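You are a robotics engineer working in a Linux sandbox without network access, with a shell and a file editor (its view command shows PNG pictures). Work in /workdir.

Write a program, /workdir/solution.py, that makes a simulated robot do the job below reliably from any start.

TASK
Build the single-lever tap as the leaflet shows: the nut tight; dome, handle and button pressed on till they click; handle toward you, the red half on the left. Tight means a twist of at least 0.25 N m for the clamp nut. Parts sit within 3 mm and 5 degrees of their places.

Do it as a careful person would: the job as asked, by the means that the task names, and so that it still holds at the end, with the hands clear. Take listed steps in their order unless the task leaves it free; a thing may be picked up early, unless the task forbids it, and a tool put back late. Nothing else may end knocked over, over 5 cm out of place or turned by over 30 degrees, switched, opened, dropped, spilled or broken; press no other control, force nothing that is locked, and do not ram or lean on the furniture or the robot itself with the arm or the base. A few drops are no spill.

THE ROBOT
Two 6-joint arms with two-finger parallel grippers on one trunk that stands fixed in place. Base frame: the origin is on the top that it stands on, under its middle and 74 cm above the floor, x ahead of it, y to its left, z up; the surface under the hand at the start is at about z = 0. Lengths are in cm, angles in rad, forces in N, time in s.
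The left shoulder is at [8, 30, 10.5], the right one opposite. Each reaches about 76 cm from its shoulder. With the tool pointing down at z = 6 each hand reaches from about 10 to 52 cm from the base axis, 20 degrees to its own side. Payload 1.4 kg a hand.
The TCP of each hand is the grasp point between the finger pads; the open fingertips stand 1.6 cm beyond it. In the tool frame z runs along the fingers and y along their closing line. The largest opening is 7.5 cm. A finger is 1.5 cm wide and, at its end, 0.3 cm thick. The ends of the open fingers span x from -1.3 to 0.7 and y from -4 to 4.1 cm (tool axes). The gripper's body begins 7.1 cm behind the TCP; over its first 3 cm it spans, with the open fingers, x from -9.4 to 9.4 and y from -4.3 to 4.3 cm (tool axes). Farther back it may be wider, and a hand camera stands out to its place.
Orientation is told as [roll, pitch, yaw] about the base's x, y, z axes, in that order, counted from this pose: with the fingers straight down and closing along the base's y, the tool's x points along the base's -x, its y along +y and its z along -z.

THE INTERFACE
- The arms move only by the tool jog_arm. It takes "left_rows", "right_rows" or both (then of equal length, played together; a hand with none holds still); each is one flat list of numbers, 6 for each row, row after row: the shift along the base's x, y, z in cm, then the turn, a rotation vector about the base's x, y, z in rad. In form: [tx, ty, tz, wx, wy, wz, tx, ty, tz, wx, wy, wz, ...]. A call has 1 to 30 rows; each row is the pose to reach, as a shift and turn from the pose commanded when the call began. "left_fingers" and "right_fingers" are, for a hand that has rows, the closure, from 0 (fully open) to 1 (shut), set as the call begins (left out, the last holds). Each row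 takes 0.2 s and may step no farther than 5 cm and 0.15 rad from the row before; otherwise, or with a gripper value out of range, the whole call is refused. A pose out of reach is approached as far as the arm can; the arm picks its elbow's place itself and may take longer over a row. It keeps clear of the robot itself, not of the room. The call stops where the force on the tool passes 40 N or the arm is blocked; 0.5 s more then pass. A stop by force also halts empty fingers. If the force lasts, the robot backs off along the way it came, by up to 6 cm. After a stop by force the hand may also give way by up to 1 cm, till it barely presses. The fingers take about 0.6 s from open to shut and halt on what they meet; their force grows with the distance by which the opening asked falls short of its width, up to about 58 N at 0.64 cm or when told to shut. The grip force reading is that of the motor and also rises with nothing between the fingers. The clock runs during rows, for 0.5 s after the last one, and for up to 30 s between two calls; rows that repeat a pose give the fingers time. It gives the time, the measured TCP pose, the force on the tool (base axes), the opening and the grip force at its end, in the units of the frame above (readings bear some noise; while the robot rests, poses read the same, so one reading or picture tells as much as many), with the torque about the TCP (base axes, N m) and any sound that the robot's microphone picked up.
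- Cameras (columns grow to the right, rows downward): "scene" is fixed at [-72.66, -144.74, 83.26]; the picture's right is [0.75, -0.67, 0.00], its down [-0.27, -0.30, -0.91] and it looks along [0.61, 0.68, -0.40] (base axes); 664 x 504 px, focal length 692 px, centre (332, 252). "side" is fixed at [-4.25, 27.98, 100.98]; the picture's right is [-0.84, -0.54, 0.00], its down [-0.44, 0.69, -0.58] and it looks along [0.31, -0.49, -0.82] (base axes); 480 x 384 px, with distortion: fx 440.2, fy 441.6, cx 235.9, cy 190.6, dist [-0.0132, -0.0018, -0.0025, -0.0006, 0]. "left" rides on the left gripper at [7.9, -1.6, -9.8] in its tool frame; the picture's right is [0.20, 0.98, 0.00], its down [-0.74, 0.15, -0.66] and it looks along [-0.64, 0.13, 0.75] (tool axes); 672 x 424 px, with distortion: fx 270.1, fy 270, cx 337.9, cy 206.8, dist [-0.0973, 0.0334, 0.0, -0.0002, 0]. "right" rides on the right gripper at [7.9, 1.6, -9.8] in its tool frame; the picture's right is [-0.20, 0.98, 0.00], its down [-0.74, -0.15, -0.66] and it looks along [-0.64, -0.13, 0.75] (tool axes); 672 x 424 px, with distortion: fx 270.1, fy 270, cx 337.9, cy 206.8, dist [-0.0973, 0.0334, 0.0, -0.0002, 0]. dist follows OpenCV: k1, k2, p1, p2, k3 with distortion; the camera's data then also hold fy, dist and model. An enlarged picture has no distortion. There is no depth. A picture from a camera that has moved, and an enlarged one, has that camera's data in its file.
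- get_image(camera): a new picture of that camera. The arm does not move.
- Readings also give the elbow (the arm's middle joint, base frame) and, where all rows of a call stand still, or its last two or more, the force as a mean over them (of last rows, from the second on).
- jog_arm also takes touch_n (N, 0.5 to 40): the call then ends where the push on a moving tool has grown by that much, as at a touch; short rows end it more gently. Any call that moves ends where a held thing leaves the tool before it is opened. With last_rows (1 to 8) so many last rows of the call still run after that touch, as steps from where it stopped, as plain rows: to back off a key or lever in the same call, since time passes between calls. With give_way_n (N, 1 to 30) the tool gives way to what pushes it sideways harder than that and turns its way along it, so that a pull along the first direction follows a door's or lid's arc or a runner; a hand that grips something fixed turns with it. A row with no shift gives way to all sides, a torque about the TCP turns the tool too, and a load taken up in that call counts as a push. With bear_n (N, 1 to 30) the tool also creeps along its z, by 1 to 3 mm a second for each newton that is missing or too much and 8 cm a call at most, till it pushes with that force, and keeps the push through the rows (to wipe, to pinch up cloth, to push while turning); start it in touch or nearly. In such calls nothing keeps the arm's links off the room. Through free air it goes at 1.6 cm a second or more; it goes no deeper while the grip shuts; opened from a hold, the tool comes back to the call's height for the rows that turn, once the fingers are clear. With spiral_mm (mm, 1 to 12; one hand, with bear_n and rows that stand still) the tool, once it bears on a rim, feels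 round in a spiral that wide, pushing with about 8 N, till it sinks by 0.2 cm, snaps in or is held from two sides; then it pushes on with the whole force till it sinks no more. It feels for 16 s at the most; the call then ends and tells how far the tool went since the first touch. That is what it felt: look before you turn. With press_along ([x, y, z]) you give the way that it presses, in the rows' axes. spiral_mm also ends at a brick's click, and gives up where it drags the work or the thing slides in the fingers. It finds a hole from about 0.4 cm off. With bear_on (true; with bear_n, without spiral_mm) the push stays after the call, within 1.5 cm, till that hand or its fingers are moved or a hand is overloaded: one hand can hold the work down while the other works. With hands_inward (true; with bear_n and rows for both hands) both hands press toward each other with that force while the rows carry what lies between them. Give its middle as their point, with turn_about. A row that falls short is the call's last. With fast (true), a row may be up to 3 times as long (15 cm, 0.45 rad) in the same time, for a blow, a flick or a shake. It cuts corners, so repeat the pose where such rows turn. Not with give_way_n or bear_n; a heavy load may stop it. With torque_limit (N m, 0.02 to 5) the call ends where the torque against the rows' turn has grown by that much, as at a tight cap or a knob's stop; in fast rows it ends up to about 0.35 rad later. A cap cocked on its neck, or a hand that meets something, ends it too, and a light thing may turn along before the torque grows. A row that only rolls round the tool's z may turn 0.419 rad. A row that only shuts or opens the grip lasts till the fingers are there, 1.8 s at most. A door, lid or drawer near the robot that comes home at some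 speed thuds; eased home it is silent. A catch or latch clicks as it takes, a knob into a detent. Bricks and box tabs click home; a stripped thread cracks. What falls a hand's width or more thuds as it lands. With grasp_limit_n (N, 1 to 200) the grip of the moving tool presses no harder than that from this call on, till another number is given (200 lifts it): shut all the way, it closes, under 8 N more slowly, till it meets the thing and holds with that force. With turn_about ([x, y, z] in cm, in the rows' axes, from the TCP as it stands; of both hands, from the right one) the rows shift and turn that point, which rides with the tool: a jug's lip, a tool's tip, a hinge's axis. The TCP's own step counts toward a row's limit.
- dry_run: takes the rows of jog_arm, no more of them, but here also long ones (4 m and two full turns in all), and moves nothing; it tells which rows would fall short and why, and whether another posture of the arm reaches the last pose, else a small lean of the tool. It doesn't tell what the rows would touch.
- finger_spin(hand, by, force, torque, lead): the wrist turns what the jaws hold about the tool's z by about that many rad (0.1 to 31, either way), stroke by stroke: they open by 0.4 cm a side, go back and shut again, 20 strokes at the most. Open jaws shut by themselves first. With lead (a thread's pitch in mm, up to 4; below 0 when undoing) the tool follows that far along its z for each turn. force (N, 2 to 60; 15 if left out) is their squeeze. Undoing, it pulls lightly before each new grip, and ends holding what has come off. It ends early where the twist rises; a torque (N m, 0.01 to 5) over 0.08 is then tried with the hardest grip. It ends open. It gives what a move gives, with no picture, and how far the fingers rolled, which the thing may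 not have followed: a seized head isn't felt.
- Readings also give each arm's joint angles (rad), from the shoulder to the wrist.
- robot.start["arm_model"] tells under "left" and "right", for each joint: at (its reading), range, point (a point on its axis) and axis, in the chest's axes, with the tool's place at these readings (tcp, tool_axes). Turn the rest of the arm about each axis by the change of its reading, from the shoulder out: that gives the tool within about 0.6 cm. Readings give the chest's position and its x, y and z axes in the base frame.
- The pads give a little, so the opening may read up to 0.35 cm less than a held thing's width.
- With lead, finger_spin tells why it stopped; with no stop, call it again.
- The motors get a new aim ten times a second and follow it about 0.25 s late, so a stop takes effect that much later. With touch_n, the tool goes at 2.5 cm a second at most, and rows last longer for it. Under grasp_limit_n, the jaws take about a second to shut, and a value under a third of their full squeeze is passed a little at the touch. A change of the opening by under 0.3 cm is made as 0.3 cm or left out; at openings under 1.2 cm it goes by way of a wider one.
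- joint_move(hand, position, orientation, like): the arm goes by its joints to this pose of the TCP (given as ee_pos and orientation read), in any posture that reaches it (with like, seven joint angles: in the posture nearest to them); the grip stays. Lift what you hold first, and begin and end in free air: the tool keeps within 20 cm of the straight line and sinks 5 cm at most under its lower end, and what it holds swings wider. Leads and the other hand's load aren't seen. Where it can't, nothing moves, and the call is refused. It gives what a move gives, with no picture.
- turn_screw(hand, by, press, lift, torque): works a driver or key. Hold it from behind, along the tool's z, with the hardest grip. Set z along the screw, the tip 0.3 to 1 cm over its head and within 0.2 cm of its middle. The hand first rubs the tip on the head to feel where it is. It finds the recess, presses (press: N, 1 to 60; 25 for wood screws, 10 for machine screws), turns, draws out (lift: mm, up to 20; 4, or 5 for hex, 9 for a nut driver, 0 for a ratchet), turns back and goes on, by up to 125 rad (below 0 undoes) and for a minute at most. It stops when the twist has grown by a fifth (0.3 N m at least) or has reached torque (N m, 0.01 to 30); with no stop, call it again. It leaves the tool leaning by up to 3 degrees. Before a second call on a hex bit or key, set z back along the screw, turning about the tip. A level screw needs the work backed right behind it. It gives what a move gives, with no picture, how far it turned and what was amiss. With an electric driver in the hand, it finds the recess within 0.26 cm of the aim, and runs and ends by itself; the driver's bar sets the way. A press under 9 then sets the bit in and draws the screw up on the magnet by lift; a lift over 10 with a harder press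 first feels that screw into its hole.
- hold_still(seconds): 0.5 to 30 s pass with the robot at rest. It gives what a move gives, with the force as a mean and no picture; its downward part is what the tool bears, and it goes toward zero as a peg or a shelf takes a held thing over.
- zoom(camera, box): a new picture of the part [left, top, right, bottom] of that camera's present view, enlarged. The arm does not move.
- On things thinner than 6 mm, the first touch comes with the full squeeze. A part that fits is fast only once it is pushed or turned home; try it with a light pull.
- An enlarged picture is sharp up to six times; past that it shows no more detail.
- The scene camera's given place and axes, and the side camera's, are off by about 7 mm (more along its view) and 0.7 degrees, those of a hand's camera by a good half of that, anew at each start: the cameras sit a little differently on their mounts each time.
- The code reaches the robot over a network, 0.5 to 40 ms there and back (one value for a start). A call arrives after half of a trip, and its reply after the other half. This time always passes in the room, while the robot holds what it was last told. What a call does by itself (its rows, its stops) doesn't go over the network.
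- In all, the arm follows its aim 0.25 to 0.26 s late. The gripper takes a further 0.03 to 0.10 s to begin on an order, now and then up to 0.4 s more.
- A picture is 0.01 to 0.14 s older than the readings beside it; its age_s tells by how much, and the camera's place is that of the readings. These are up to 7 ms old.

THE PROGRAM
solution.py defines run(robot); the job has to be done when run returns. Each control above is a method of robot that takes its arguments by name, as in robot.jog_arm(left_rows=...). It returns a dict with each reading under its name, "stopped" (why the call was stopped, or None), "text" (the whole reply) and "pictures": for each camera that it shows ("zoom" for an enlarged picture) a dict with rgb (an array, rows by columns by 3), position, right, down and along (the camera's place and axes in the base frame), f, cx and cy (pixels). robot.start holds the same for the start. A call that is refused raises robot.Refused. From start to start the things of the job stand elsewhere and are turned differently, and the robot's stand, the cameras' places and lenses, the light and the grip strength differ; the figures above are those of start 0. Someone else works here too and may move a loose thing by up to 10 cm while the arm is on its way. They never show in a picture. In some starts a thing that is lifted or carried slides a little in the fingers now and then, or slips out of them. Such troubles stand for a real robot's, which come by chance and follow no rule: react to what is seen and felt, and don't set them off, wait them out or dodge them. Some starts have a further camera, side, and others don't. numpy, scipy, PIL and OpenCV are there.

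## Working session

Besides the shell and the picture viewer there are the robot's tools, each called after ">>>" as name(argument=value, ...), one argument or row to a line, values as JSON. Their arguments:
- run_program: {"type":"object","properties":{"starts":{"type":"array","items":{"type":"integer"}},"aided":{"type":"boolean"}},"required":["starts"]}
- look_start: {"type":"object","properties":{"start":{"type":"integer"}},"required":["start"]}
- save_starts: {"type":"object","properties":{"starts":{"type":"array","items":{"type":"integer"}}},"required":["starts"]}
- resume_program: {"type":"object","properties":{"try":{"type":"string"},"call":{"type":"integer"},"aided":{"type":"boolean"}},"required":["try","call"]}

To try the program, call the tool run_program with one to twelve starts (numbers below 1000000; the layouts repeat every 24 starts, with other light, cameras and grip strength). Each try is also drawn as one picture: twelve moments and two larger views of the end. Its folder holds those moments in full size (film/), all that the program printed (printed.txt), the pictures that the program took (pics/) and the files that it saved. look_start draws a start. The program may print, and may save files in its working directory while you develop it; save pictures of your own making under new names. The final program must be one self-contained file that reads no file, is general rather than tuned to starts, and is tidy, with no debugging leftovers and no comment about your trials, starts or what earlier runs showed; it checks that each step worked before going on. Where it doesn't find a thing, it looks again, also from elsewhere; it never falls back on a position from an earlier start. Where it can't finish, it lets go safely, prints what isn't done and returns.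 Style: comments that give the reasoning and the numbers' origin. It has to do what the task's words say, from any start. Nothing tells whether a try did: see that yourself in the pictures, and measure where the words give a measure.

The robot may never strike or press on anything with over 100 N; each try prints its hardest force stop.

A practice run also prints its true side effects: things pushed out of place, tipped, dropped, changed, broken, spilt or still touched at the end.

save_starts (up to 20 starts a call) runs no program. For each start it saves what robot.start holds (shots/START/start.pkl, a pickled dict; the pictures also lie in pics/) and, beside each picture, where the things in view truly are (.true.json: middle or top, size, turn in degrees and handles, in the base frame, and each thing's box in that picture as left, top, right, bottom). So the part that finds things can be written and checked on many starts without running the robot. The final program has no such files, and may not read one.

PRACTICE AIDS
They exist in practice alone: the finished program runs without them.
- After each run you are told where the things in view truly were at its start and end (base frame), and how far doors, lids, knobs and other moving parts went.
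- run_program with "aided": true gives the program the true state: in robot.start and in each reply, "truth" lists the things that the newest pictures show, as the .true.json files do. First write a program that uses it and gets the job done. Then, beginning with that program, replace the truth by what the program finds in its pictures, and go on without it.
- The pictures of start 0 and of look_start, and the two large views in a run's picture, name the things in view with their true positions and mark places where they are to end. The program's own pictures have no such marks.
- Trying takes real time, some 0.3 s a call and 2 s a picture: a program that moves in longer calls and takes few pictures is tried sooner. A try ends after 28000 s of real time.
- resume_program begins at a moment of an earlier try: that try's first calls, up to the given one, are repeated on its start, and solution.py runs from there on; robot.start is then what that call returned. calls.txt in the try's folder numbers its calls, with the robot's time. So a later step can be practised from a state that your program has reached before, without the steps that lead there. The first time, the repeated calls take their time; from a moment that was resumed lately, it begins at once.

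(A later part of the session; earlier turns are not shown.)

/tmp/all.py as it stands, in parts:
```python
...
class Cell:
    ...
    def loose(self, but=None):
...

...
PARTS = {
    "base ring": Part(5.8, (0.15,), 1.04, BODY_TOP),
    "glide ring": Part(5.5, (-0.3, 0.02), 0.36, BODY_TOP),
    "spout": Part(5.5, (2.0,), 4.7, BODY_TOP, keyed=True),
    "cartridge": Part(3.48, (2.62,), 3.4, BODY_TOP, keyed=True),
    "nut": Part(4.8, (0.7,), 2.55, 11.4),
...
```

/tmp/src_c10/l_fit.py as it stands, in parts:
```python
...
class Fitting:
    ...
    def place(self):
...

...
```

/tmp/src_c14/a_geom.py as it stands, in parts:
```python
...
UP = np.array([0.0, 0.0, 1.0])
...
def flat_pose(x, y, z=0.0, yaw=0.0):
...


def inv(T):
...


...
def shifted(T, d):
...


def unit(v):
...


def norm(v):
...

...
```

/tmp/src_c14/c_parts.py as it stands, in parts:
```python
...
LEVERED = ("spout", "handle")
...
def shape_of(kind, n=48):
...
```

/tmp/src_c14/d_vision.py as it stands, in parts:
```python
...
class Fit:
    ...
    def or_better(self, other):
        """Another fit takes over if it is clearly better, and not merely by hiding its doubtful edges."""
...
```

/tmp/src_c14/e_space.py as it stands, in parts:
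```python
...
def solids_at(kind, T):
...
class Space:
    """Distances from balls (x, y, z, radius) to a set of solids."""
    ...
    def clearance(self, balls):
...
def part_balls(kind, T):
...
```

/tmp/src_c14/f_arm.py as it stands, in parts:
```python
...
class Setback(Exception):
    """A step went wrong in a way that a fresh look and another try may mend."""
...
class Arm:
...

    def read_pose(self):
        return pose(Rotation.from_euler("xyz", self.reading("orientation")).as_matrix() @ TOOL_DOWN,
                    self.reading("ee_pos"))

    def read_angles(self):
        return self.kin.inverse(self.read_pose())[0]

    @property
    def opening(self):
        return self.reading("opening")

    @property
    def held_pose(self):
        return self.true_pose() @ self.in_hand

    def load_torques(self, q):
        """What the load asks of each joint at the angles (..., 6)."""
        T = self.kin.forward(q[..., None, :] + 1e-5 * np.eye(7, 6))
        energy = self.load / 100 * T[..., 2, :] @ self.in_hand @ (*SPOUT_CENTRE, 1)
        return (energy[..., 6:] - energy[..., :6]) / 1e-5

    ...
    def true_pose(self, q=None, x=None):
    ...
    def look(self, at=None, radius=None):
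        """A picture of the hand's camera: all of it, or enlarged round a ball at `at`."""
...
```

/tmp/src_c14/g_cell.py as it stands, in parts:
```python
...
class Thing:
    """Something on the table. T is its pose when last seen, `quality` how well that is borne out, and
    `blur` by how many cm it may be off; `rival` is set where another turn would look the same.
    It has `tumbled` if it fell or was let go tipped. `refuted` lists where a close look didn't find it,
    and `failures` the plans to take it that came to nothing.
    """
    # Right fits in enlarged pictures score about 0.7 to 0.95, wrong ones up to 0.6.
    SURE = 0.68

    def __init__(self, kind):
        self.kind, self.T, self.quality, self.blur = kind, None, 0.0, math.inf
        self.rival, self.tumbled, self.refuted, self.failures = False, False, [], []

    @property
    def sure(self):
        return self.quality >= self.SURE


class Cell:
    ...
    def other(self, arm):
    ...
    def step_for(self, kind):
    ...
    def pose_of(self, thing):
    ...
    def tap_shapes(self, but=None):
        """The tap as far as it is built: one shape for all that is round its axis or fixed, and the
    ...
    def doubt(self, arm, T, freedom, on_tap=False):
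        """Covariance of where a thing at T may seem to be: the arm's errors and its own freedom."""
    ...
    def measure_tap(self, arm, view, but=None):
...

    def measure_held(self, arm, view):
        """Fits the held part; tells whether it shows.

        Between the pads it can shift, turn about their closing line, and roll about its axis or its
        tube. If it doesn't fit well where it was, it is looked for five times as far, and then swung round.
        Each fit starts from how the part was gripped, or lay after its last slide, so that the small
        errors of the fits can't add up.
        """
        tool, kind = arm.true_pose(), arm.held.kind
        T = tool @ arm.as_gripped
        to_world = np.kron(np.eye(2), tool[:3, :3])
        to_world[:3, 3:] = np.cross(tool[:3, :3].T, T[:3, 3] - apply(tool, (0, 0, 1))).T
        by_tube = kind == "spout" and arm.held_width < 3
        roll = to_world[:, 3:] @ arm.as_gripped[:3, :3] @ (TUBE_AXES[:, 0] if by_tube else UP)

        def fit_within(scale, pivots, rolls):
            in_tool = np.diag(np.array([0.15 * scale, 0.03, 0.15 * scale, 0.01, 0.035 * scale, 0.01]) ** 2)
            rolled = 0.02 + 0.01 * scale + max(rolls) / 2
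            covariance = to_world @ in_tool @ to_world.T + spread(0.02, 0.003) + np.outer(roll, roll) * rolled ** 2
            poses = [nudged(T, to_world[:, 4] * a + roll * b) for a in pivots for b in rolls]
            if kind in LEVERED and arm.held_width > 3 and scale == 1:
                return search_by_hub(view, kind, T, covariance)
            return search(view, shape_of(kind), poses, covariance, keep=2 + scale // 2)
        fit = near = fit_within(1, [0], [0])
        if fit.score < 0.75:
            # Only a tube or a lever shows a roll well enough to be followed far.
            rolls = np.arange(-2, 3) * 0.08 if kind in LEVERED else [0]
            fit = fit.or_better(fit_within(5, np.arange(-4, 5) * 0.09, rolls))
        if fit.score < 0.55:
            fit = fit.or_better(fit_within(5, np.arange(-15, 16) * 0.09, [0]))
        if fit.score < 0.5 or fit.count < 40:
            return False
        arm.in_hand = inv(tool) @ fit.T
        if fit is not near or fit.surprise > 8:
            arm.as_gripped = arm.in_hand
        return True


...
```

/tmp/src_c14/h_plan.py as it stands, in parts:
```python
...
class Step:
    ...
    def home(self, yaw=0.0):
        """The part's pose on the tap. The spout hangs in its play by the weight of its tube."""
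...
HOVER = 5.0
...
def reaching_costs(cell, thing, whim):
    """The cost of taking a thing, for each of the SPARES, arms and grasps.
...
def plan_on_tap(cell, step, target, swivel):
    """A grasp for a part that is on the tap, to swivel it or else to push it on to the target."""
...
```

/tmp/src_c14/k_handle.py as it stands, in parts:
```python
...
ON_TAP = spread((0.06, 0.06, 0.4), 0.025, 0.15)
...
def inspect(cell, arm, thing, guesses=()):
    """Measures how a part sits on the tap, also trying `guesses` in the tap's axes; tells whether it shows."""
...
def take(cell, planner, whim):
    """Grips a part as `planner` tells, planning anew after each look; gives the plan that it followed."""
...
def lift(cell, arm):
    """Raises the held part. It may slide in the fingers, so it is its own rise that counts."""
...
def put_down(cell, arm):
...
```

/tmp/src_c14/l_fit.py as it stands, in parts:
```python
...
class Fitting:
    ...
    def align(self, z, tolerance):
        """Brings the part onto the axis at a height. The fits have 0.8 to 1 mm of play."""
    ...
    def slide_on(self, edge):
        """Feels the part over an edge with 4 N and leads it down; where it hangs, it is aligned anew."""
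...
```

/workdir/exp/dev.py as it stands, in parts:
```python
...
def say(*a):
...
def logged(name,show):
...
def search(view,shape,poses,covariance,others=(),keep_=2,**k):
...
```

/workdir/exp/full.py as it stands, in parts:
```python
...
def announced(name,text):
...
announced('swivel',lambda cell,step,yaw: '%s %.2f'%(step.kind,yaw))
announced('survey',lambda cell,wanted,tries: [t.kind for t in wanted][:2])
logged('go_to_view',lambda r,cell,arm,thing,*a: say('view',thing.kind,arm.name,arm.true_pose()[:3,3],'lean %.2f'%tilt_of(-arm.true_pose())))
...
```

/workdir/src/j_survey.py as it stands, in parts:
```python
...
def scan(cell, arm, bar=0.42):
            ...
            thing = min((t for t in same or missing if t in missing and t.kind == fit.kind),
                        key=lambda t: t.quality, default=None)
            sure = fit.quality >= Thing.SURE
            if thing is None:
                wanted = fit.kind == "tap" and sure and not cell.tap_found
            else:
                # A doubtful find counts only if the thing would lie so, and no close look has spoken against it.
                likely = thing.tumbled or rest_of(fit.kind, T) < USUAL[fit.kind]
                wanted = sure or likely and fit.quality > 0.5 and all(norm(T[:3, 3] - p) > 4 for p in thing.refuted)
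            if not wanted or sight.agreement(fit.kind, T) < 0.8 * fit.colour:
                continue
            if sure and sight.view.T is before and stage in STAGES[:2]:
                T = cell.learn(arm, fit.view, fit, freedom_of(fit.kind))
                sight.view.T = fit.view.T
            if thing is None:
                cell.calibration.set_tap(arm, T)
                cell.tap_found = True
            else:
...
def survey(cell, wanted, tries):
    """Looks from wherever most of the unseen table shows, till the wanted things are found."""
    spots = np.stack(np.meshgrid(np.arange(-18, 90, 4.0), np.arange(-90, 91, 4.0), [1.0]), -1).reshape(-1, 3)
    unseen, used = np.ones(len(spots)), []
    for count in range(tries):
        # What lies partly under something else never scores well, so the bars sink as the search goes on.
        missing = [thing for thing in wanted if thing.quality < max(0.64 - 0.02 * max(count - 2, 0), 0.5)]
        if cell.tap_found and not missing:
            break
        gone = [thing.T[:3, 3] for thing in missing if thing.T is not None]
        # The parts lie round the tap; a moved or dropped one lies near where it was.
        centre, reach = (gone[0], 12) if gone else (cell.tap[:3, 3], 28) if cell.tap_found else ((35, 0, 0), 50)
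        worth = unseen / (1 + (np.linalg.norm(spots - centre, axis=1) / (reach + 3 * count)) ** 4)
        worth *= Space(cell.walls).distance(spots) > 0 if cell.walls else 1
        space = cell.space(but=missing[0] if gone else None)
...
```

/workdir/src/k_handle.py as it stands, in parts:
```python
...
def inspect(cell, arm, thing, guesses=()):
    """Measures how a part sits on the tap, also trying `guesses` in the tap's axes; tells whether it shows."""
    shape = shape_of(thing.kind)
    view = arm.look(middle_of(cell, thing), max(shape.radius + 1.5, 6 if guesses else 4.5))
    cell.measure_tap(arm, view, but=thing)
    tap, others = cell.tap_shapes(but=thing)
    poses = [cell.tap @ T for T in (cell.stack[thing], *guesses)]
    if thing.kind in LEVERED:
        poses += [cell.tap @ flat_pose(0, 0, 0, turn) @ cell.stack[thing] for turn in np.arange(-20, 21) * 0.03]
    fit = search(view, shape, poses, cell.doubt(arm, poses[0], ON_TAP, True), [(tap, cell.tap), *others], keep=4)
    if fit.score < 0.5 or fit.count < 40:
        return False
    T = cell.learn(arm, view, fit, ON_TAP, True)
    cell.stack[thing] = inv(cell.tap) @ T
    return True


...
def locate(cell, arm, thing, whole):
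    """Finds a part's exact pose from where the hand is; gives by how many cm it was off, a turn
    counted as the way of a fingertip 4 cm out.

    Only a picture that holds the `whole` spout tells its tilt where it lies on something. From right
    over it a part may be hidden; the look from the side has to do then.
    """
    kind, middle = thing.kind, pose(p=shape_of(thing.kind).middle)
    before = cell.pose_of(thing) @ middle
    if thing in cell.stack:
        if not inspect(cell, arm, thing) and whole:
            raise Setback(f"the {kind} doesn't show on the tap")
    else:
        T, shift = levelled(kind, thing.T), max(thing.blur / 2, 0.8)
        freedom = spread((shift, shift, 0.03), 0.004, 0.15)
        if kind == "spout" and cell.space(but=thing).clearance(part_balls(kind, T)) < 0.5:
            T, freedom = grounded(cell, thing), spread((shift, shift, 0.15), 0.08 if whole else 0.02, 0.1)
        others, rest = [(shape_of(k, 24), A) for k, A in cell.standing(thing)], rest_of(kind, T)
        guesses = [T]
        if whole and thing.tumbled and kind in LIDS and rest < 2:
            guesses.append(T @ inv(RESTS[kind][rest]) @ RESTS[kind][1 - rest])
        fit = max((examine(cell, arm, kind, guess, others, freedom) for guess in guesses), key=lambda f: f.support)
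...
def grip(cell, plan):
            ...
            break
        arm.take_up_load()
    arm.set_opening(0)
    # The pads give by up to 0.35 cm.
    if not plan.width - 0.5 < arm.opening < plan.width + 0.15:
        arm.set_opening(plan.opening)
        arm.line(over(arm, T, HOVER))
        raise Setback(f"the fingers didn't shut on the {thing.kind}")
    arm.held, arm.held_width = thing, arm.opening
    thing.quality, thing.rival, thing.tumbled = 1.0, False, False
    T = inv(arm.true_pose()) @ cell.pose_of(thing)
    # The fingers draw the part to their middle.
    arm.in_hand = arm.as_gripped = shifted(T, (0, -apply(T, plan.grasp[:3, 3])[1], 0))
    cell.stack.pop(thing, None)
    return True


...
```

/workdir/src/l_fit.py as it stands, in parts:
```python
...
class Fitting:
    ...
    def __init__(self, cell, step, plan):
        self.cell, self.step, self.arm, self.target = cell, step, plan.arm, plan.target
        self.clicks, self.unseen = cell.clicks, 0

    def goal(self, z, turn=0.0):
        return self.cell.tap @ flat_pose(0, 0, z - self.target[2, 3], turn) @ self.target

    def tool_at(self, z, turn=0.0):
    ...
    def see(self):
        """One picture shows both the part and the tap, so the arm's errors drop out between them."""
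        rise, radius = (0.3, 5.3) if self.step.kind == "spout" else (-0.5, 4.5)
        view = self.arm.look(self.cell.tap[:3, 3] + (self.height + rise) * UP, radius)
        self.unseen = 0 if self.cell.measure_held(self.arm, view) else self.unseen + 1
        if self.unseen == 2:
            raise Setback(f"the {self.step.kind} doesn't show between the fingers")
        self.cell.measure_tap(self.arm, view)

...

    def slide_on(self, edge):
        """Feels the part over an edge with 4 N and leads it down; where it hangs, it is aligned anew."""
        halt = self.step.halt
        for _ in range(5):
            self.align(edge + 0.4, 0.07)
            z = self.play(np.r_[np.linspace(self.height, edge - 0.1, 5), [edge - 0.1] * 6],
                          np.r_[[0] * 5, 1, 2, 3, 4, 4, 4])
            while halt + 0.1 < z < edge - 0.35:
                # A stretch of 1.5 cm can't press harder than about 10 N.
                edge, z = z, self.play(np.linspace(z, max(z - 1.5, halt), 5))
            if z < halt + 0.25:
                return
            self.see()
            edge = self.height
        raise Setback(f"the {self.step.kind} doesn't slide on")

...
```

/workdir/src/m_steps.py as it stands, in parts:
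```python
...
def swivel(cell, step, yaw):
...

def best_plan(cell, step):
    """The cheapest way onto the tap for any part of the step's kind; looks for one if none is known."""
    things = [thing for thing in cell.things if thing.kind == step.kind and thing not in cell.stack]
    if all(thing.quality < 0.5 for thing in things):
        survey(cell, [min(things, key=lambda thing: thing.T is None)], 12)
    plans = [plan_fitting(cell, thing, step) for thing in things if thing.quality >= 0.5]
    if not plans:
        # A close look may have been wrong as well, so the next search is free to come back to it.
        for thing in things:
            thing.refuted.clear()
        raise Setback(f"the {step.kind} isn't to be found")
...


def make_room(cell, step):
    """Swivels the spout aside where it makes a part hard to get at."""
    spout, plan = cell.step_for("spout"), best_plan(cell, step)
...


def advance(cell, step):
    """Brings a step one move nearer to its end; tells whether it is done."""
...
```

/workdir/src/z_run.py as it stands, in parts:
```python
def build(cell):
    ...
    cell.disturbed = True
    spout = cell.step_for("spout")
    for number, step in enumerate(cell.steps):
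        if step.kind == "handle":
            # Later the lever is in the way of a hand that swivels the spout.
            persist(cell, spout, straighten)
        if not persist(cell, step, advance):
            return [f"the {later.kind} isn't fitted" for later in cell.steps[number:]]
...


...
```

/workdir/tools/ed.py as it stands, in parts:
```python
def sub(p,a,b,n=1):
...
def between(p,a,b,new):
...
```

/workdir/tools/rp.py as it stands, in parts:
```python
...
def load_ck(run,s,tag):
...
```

```bash
cd /workdir; sed -n 140,314p src/h_plan.py
```

```text
def taking_costs(arm, kind, T, space, spare, heights=(0, 1.5, HOVER), thin=1):
    """For part poses (..., 4, 4) and each grasp the cost of going there, the fingers wider by `spare`."""
    grasps = grasps_of(kind)
    cost = np.empty(T.shape[:-2] + grasps.cost.shape)
    for width in set(grasps.width):
        these = grasps.width == width
        tool = T[..., None, :, :] @ grasps.G[these]
        cost[..., these] = pose_cost(arm, [over(arm, tool, height) for height in heights],
                                     hand_balls(min(width + spare, FULL_OPENING))[::thin], space)
    return cost


def stack_top(cell, but=None):
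    return max([BODY_TOP] + [T[2, 3] + shape_of(thing.kind).vertices[:, 2].max()
                             for thing, T in cell.stack.items() if thing.kind != "spout" and thing is not but])


def planning_space(cell, arm, but=None):
    return cell.space(arm, but, parked(cell.other(arm)))


class Plan:
    """The cheapest transfer of a thing, given for each arm and grasp the costs of taking it and of going on.

    With `targets`, poses in the tap's axes, the plan ends on the tap; without, on the table.
    """

    def __init__(self, cell, thing, taking, onward, targets=None):
        grasps, T, total = grasps_of(thing.kind), cell.pose_of(thing), taking + onward
        spare, a, number = np.unravel_index(total.argmin(), total.shape)
        self.thing, self.arm, self.cost = thing, cell.arms[a], total.min()
        if self.cost == math.inf:
            # The nearer hand may yet find a way by a closer look.
            self.arm = min(cell.arms, key=lambda arm: norm(arm.kin.base - T[:2, 3]))
        self.grasp, self.width = grasps.G[number], grasps.width[number]
        self.target = None if targets is None else targets[a, number]
        self.opening = min(self.width + SPARES[spare], FULL_OPENING)


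def reaching_costs(cell, thing, whim):
    """The cost of taking a thing, for each of the SPARES, arms and grasps.

    The fingers have to get round it, and must meet nothing else as they shut: a push on a rib would
    turn its board. An arm that has failed at it is shunned, most of all with a like grasp.
    """
    T = cell.pose_of(thing)
    wide = [[taking_costs(arm, thing.kind, T, planning_space(cell, arm), spare) for arm in cell.arms]
            for spare in SPARES]
    shut = [taking_costs(arm, thing.kind, T, planning_space(cell, arm, thing), 0, (0,)) for arm in cell.arms]
    cost = np.maximum(wide, shut) + np.reshape((0, 0.8), (2, 1, 1))
    for plan in thing.failures:
        unlike = np.linalg.norm((grasps_of(thing.kind).G - plan.grasp)[:, :3] * (1, 1, 1, 0.1), axis=(1, 2))
        cost[:, cell.arms.index(plan.arm)] += 1 + 2 * np.exp(-(unlike / 0.5) ** 2)
    return cost + whim * cell.chance.random(cost.shape[1:])


def turning_room(thing):
    """The nut needs room to be turned; 0.8 rad each way gives strokes of a quarter turn at least."""
    return (0, -0.8, 0.8) if thing.kind == "nut" else (0,)


def pushing_cost(cell, arm, step):
    """Beyond 42 cm the arm is so soft that the wind-up for a hard push may count as a blockage."""
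    return step.part.click * max(norm(cell.tap[:2, 3] - arm.kin.base) - 42, 0) / 100


def fitting_costs(cell, thing, step):
    """For each arm and grasp the cost of fitting the part with it, and the part's pose on the tap then."""
    grasps, balls = grasps_of(thing.kind), hand_balls(step.part.width + 0.8)
    G, style = grasps.G, grasps.style
    way = [cell.tap @ flat_pose(0, 0, z, turn) @ G for turn in turning_room(thing)
           for z in (max(LOWEST, step.seat), stack_top(cell, thing) + 1.5)]
    cost = np.array([pose_cost(arm, way, balls, planning_space(cell, arm, thing)) + pushing_cost(cell, arm, step)
                     for arm in cell.arms]) + np.where(style >= 0, grasps.cost, np.inf)
    best = np.tile(np.arange(len(G)), (2, 1))
    for s in () if step.part.keyed else set(style):
        # A round part goes on with whatever turn suits the arm best.
        best[:, style == s] = np.where(style == s, cost, np.inf).argmin(1)[:, None]
    return np.take_along_axis(cost, best, 1), pose(p=(0, 0, step.seat)) @ G[best] @ np.linalg.inv(G)


@functools.cache
def releases(kind):
    """For each rest in SET_DOWN the poses over a spot from which a part settles in it, the level one
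    first, and their costs.

    The hand leans by 0.8 rad at most, so a part may have to be let go tipped, or a little over the
    table. One that is upside down gets no farther than onto its side, and has to be taken once more.
    """
    middle, poses, costs = shape_of(kind, 24).middle, [], []
    sizes = (0.1, 0.2, 0.35, 0.5, 0.7, 1.35, 1.57, 1.8, 2.7)
    tips = [(0, 0)] + list(itertools.product(sizes, np.arange(24) * math.pi / 12))
    for rest, (size, a), drop in itertools.product(SET_DOWN[kind], tips, (0, 0.4, 0.8)):
        T = resting(kind, rot([size * math.cos(a), size * math.sin(a), 0]) @ rest[:3, :3])
        poses.append(shifted(T, drop * UP - apply(T, middle) * (1, 1, 0)))
        costs.append(4 * size + 2 * drop + 3 * abs(apply(poses[-1] - rest, middle)[2]) + 10 * (size > 1))
    return np.reshape(poses, (len(SET_DOWN[kind]), -1, 4, 4)), np.reshape(costs, (len(SET_DOWN[kind]), -1))


@functools.cache
def tipping_costs(kind):
    """For each rest in SET_DOWN and each grasp the cost of the best release that keeps the hand over the table."""
    grasps = grasps_of(kind)
    hands = np.array([carried(G, hand_balls(width + 1)) for G, width in zip(grasps.G, grasps.width)])
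    return np.array([np.min([np.where((apply(T, hands[..., :3])[..., 2] - hands[..., 3]).min(1) > 0.1, cost, np.inf)
                             for T, cost in zip(*of_rest)], 0) for of_rest in zip(*releases(kind))])


def free_places(cell, thing):
    """Eight free spots between the things, where there surely is table, each with twelve turns."""
    bases = np.array([arm.kin.base for arm in cell.arms])
    hull = cv2.convexHull(np.float32([*bases, *(T[:2, 3] for _, T in cell.standing())]))
    spots = np.array([(x, y, 0.5) for x in range(0, 70, 2) for y in range(-70, 71, 2)
                      if cv2.pointPolygonTest(hull, (x, y), True) > -2])
    reach = np.linalg.norm(spots[:, None, :2] - bases, axis=2)
    # Wide gaps are best, and about 38 cm from an arm's foot, or from both; close to the robot is worst.
    worth = np.minimum(cell.space(but=thing).distance(spots) - shape_of(thing.kind, 24).radius, 6)
    worth -= 0.3 * np.abs(reach - 38).min(1) + 0.08 * np.maximum(reach.max(1) - 45, 0)
    worth -= np.maximum(24 - reach.min(1), 0) + np.maximum(20 - spots[:, 0], 0) * (np.abs(spots[:, 1]) < 30)
    places = []
    for _ in range(8):
        spot = spots[worth.argmax()]
        worth[np.linalg.norm(spots - spot, axis=1) < 7] = -np.inf
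        places += [flat_pose(*spot[:2], 0, turn) for turn in np.arange(12) * math.pi / 6]
    return np.array(places)


class Detour:
    """The ways of a part onto the tap by the table, with up to three new grips.

    `lying` is the cost of the rest of the way for each rest in SET_DOWN and each of the `places`,
    `holding` that for each arm and grasp with which the part is first brought to one of them.
    """

    def __init__(self, cell, thing, step):
        kind, grasps = thing.kind, grasps_of(thing.kind)
        self.places, space = free_places(cell, thing), cell.space(but=thing)
        poses = self.places @ releases(kind)[0][:, :1]
        self.free = np.array([space.clearance(carried(T, part_balls(kind, np.eye(4)))) > 1.5 for T in poses])
        # At a free spot every third ball of the hand tells enough; the part itself is in no grasp's way.
        there = np.array([[taking_costs(arm, kind, T, planning_space(cell, arm, thing), SPARES[1], (0, HOVER), 3)
                           for T in poses] for arm in cell.arms]) + np.where(self.free, 0, np.inf)[..., None]
        direct, self.holding = fitting_costs(cell, thing, step)[0], np.inf
        for _ in range(3):
            self.lying = (there + np.minimum(direct, self.holding)[:, None, None]).min((0, 3))
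            level = there + self.lying[..., None]
            # For a tipped release the arm's reach is only supposed, so it counts as one more grip.
            tipped = level.min((2, 3))[..., None] + tipping_costs(kind) + REGRASP
            self.holding = (np.minimum(level.min(2), tipped).min(1) + REGRASP
                            + np.where(grasps.style < 0, grasps.cost, grasps.cost / 3))


def plan_fitting(cell, thing, step):
    """The way of a loose part onto the tap: straight, or first to where it can be taken better."""
    taking = reaching_costs(cell, thing, step.whim)
    direct, targets = fitting_costs(cell, thing, step)
    plans = [Plan(cell, thing, taking, direct, targets)]
    if plans[0].cost > taking.min() + direct.min() + REGRASP + 1:
        plans.append(Plan(cell, thing, taking, Detour(cell, thing, step).holding))
    return min(plans, key=lambda plan: plan.cost)


def plan_on_tap(cell, step, target, swivel):
    """A grasp for a part that is on the tap, to swivel it or else to push it on to the target."""
    thing, grasps = step.thing, grasps_of(step.kind)
    lowest = shifted(target, max(LOWEST - target[2, 3], 0) * UP)
    way = np.array([cell.tap @ flat_pose(0, 0, 0, turn) @ blend(cell.stack[thing], lowest, share)
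                    for share in (0.5, 1) for turn in turning_room(thing)])
    onward = np.array([taking_costs(arm, step.kind, way, planning_space(cell, arm, thing), SPARES[1]).max(0)
                       + pushing_cost(cell, arm, step) for arm in cell.arms])
    onward += np.where(grasps.style < 0, 0 if swivel else np.inf, grasps.cost)
    return Plan(cell, thing, reaching_costs(cell, thing, step.whim), onward,
                np.broadcast_to(target, onward.shape + (4, 4)))
```

```bash
cd /workdir; python - <<'EOF'
import sys; sys.path.insert(0,'tools')
from ed import *
sub('src/h_plan.py','''def plan_fitting(cell, thing, step):
    """The way of a loose part onto the tap: straight, or first to where it can be taken better."""
    taking = reaching_costs(cell, thing, step.whim)
''','''def under_spout(cell, thing):
    """Whether a loose part would meet the spout as it is lifted."""
    spout = next(other for other in cell.things if other.kind == "spout")
    if thing is spout or spout.T is None:
        return False
    way = np.concatenate([part_balls(thing.kind, shifted(thing.T, rise * UP)) for rise in (1.5, 3, HOVER)])
    return Space(solids_at("spout", cell.pose_of(spout))).clearance(way) < 0


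def plan_fitting(cell, thing, step):
    """The way of a loose part onto the tap: straight, or first to where it can be taken better."""
    taking = reaching_costs(cell, thing, step.whim) + 5 * under_spout(cell, thing)
''')
between('src/m_steps.py','def best_plan(cell, step):','def advance(cell, step):','''def loose_parts(cell, step):
    return [thing for thing in cell.things if thing.kind == step.kind and thing not in cell.stack]


def best_plan(cell, step):
    """The cheapest way onto the tap for any part of the step's kind; looks for one if none is known."""
    things = loose_parts(cell, step)
    if not any(thing.found for thing in things):
        survey(cell, [min(things, key=lambda thing: thing.T is None)], 12)
    plans = [plan_fitting(cell, thing, step) for thing in things if thing.found]
    if not plans:
        # A close look may have been wrong as well, so the next search is free to come back to its place.
        for thing in things:
            thing.refuted.clear()
        raise Setback(f"the {step.kind} isn't to be found")
    return min(plans, key=lambda plan: plan.cost)


def uncover(cell, step, spout):
    """Lays the loose spout elsewhere if it lies over a part, or may hide one that two searches haven't found."""
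    covered = [under_spout(cell, thing) for thing in loose_parts(cell, step) if thing.found]
    if all(covered) and (covered or step.whim >= 1):
        arm = take(cell, lambda: best_plan(cell, spout), step.whim).arm
        lift(cell, arm)
        put_down(cell, arm)


def make_room(cell, step, spout):
    """Swivels the fitted spout aside where it makes a part hard to get at."""
    plan, now, gains = best_plan(cell, step), cell.stack[spout.thing], {}
    for yaw in (0.0, -0.45, 0.45, -0.9, 0.9):
        if plan.cost > 4.5 and plan_on_tap(cell, spout, spout.home(yaw), swivel=True).cost < math.inf:
            cell.stack[spout.thing] = spout.home(yaw)
            gains[yaw] = min(plan.cost, 50) - plan_fitting(cell, plan.thing, step).cost - abs(yaw)
            cell.stack[spout.thing] = now
    if max(gains.values(), default=0) > 1.5:
        swivel(cell, spout, max(gains, key=gains.get))


''')
sub('src/m_steps.py','''    make_room(cell, step)
    plan = take''','''    spout = cell.step_for("spout")
    if spout.thing in cell.stack:
        make_room(cell, step, spout)
    elif step is not spout:
        uncover(cell, step, spout)
    plan = take''')
sub('src/g_cell.py','''    SURE = 0.68
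''','''    FOUND, SURE = 0.5, 0.68
''')
sub('src/g_cell.py','''    @property
    def sure(self):''','''    @property
    def found(self):
        return self.quality >= self.FOUND

    @property
    def sure(self):''')
sub('src/j_survey.py','''                wanted = sure or likely and fit.quality > 0.5 and all(norm(T[:3, 3] - p) > 4 for p in thing.refuted)
''','''                refuted = any(norm(T[:3, 3] - place) < 4 for place in thing.refuted)
                wanted = sure or fit.quality >= Thing.FOUND and likely and not refuted
''')
sub('src/j_survey.py','''        missing = [thing for thing in wanted if thing.quality < max(0.64 - 0.02 * max(count - 2, 0), 0.5)]''','''        missing = [thing for thing in wanted if thing.quality < max(0.64 - 0.02 * max(count - 2, 0), Thing.FOUND)]''')
# the look from right over a part on the tap
sub('src/k_handle.py','''    if thing in cell.stack:
        if not inspect(cell, arm, thing) and whole:
            raise Setback(f"the {kind} doesn't show on the tap")
    else:
''','''    if thing in cell.stack and not whole:
        # A tube or a lever is now too near the lens to be measured, and the part has just been.
        cell.measure_tap(arm, arm.look(before[:3, 3], shape_of(kind).radius + 3), but=thing)
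    elif thing in cell.stack:
        if not inspect(cell, arm, thing):
            raise Setback(f"the {kind} doesn't show on the tap")
    else:
''')
sub('src/k_handle.py','''    if thing.kind in LEVERED:
        poses += [cell.tap @ flat_pose(0, 0, 0, turn) @ cell.stack[thing] for turn in np.arange(-20, 21) * 0.03]
    fit = search(view, shape, poses, cell.doubt(arm, poses[0], ON_TAP, True), [(tap, cell.tap), *others], keep=4)
    if fit.score < 0.5 or fit.count < 40:
''','''    doubt, others = cell.doubt(arm, poses[0], ON_TAP, True), [(tap, cell.tap), *others]

    def turned(steps):
        return [cell.tap @ flat_pose(0, 0, 0, 0.03 * k) @ cell.stack[thing] for k in steps]
    fit = search(view, shape, poses + turned(range(-20, 21)) * (thing.kind in LEVERED), doubt, others, keep=4)
    if fit.score < 0.5 and thing.kind in LEVERED:
        # It may have been knocked round.
        fit = fit.or_better(search(view, shape, turned(range(21, 190)), doubt, others, keep=4))
    if fit.score < 0.5 or fit.count < 40:
''')
# held parts
between('src/g_cell.py','    def measure_held(self, arm, view):','        tool, kind = arm.true_pose()','''    def measure_held(self, arm, view, others=()):
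        """Fits the held part, which the (shape, pose) `others` may partly hide; tells whether it shows.

        Between the pads it can shift, turn about their closing line, and roll about its axis or its
        tube. If it no longer fits well where it was, it is looked for five times as far, and then swung
        round. Each fit starts from how the part was gripped, or lay after its last slide, so that the
        small errors of the fits can't add up.
        """
''')
sub('src/g_cell.py','''            return search(view, shape_of(kind), poses, covariance, keep=2 + scale // 2)
        fit = near = fit_within(1, [0], [0])
        if fit.score < 0.75:''','''            return search(view, shape_of(kind), poses, covariance, others, keep=2 + scale // 2)
        fit = near = fit_within(1, [0], [0])
        if fit.score < min(0.75, arm.held_score - 0.08):''')
sub('src/g_cell.py','''        arm.in_hand = inv(tool) @ fit.T
''','''        arm.in_hand, arm.held_score = inv(tool) @ fit.T, fit.score
''')
sub('src/k_handle.py','''    arm.held, arm.held_width = thing, arm.opening
''','''    arm.held, arm.held_width, arm.held_score = thing, arm.opening, 1.0
''')
sub('src/l_fit.py','''        self.unseen = 0 if self.cell.measure_held(self.arm, view) else self.unseen + 1
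''','''        tap = self.cell.tap_shapes()[0], self.cell.tap
        self.unseen = 0 if self.cell.measure_held(self.arm, view, [tap]) else self.unseen + 1
''')
sub('src/l_fit.py','''        self.clicks, self.unseen = cell.clicks, 0

    def goal(self, z, turn=0.0):
        return self.cell.tap @ flat_pose(0, 0, z - self.target[2, 3], turn) @ self.target
''','''        self.clicks, self.unseen, self.aside = cell.clicks, 0, np.zeros(3)

    def goal(self, z, turn=0.0):
        return self.cell.tap @ flat_pose(0, 0, z - self.target[2, 3], turn) @ shifted(self.target, self.aside)
''')
between('src/l_fit.py','    def slide_on(self, edge):','            self.align(edge + 0.4, 0.07)','''    def slide_on(self, edge):
        """Feels the part over an edge with 4 N and leads it down; where it hangs, it is aligned anew.

        A picture tells least about distance, so later tries are a little nearer to the camera or farther.
        """
        halt = self.step.halt
        to_camera = unit((inv(self.cell.tap) @ self.arm.true_pose() @ self.arm.mount)[:3, 3] * (1, 1, 0))
        for miss in (0, 0, 0.18, -0.18, 0, 0.33, -0.33):
            self.aside = miss * to_camera
''')
sub('src/l_fit.py','''            if z < halt + 0.25:
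                return
''','''            # The joints' friction may leave the hand 0.3 cm over its aim.
            if z < halt + 0.35:
                return
''')
EOF
sed -n 1,277p src/f_arm.py | grep -n "held" 
```

```text
83:        self.held, self.held_width, self.load = None, 0.0, 0.0
107:    def held_pose(self):
153:            # The push acts along the axis of the held part, or else through the tool point.
154:            lever = np.zeros(3) if self.held is None else T[:3, :3] @ self.in_hand[:3, 3] / 100
```

```bash
cd /workdir; sed -n 78,90p src/f_arm.py; python - <<'EOF'
import sys; sys.path.insert(0,'tools')
from ed import *
sub('src/f_arm.py','self.held, self.held_width, self.load = None, 0.0, 0.0','self.held, self.held_width, self.held_score, self.load = None, 0.0, 0.0, 0.0')
sub('exp/full.py',"announced('survey'","logged('under_spout',lambda r,cell,thing: r and say('UNDER SPOUT',thing.kind))\nannounced('survey'")
EOF
cat src/*.py > /tmp/all.py; python tools/lint.py /tmp/all.py; python tools/build.py exp/dev.py exp/full.py; cat > /tmp/t3.py <<'EOF'
import sys; sys.path.insert(0,'/workdir/tools')
from replay import *
for s in (48,49,50,51,52,54,56,57,58,61,66,79):
    out=[]
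    for p in ('p1','p4','p5'):
        try: cell=load_ck('037',s,p)['cell']
        except Exception: continue
        if s==52:
            r=next(t for t in cell.things if t.kind=='base ring'); r.T=flat_pose(40.9,35.3); r.quality=1; r.blur=1
        out.append([t.kind for t in cell.loose() if t.kind in PARTS and under_spout(cell,t)])
    print(s,s%24,out)
EOF
python /tmp/t3.py
```

```text
        # Here the readings give the tool's place rightly, however wrongly they give its turn.
        self.home_place = np.append(self.kin.base + (33.8, 0), 11.7)
        self.home = self.kin.inverse(tool_pose(self.home_place))[0]
        self.home_torques = self.kin.weight_torques(self.home)
        self.lens = start["pictures"][name]
        self.held, self.held_width, self.load = None, 0.0, 0.0
        self.in_hand = self.as_gripped = np.eye(4)
        self.take_up_load()
        # The camera's place in tool axes as described; fit_mount corrects it.
        s = self.side
        axes = np.array([[0.203 * s, 0.979, 0], [-0.738, 0.153 * s, -0.657], [-0.643, 0.133 * s, 0.754]])
        self.mount = pose(Rotation.from_matrix(axes.T).as_matrix(), (7.9, -1.63 * s, -9.77))

undefined set()
unused {'_'}
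attrs never read set()
long []
48 0 [[], [], []]
49 1 [[], [], []]
50 2 [[], [], []]
51 3 [[], ['dome'], ['dome']]
52 4 [['base ring']]
54 6 [[], [], []]
56 8 [[], [], []]
57 9 [[], [], []]
58 10 [[], [], []]
61 13 [[], ['cartridge'], ['cartridge']]
66 18 [[], [], []]
79 7 [[], [], []]
```

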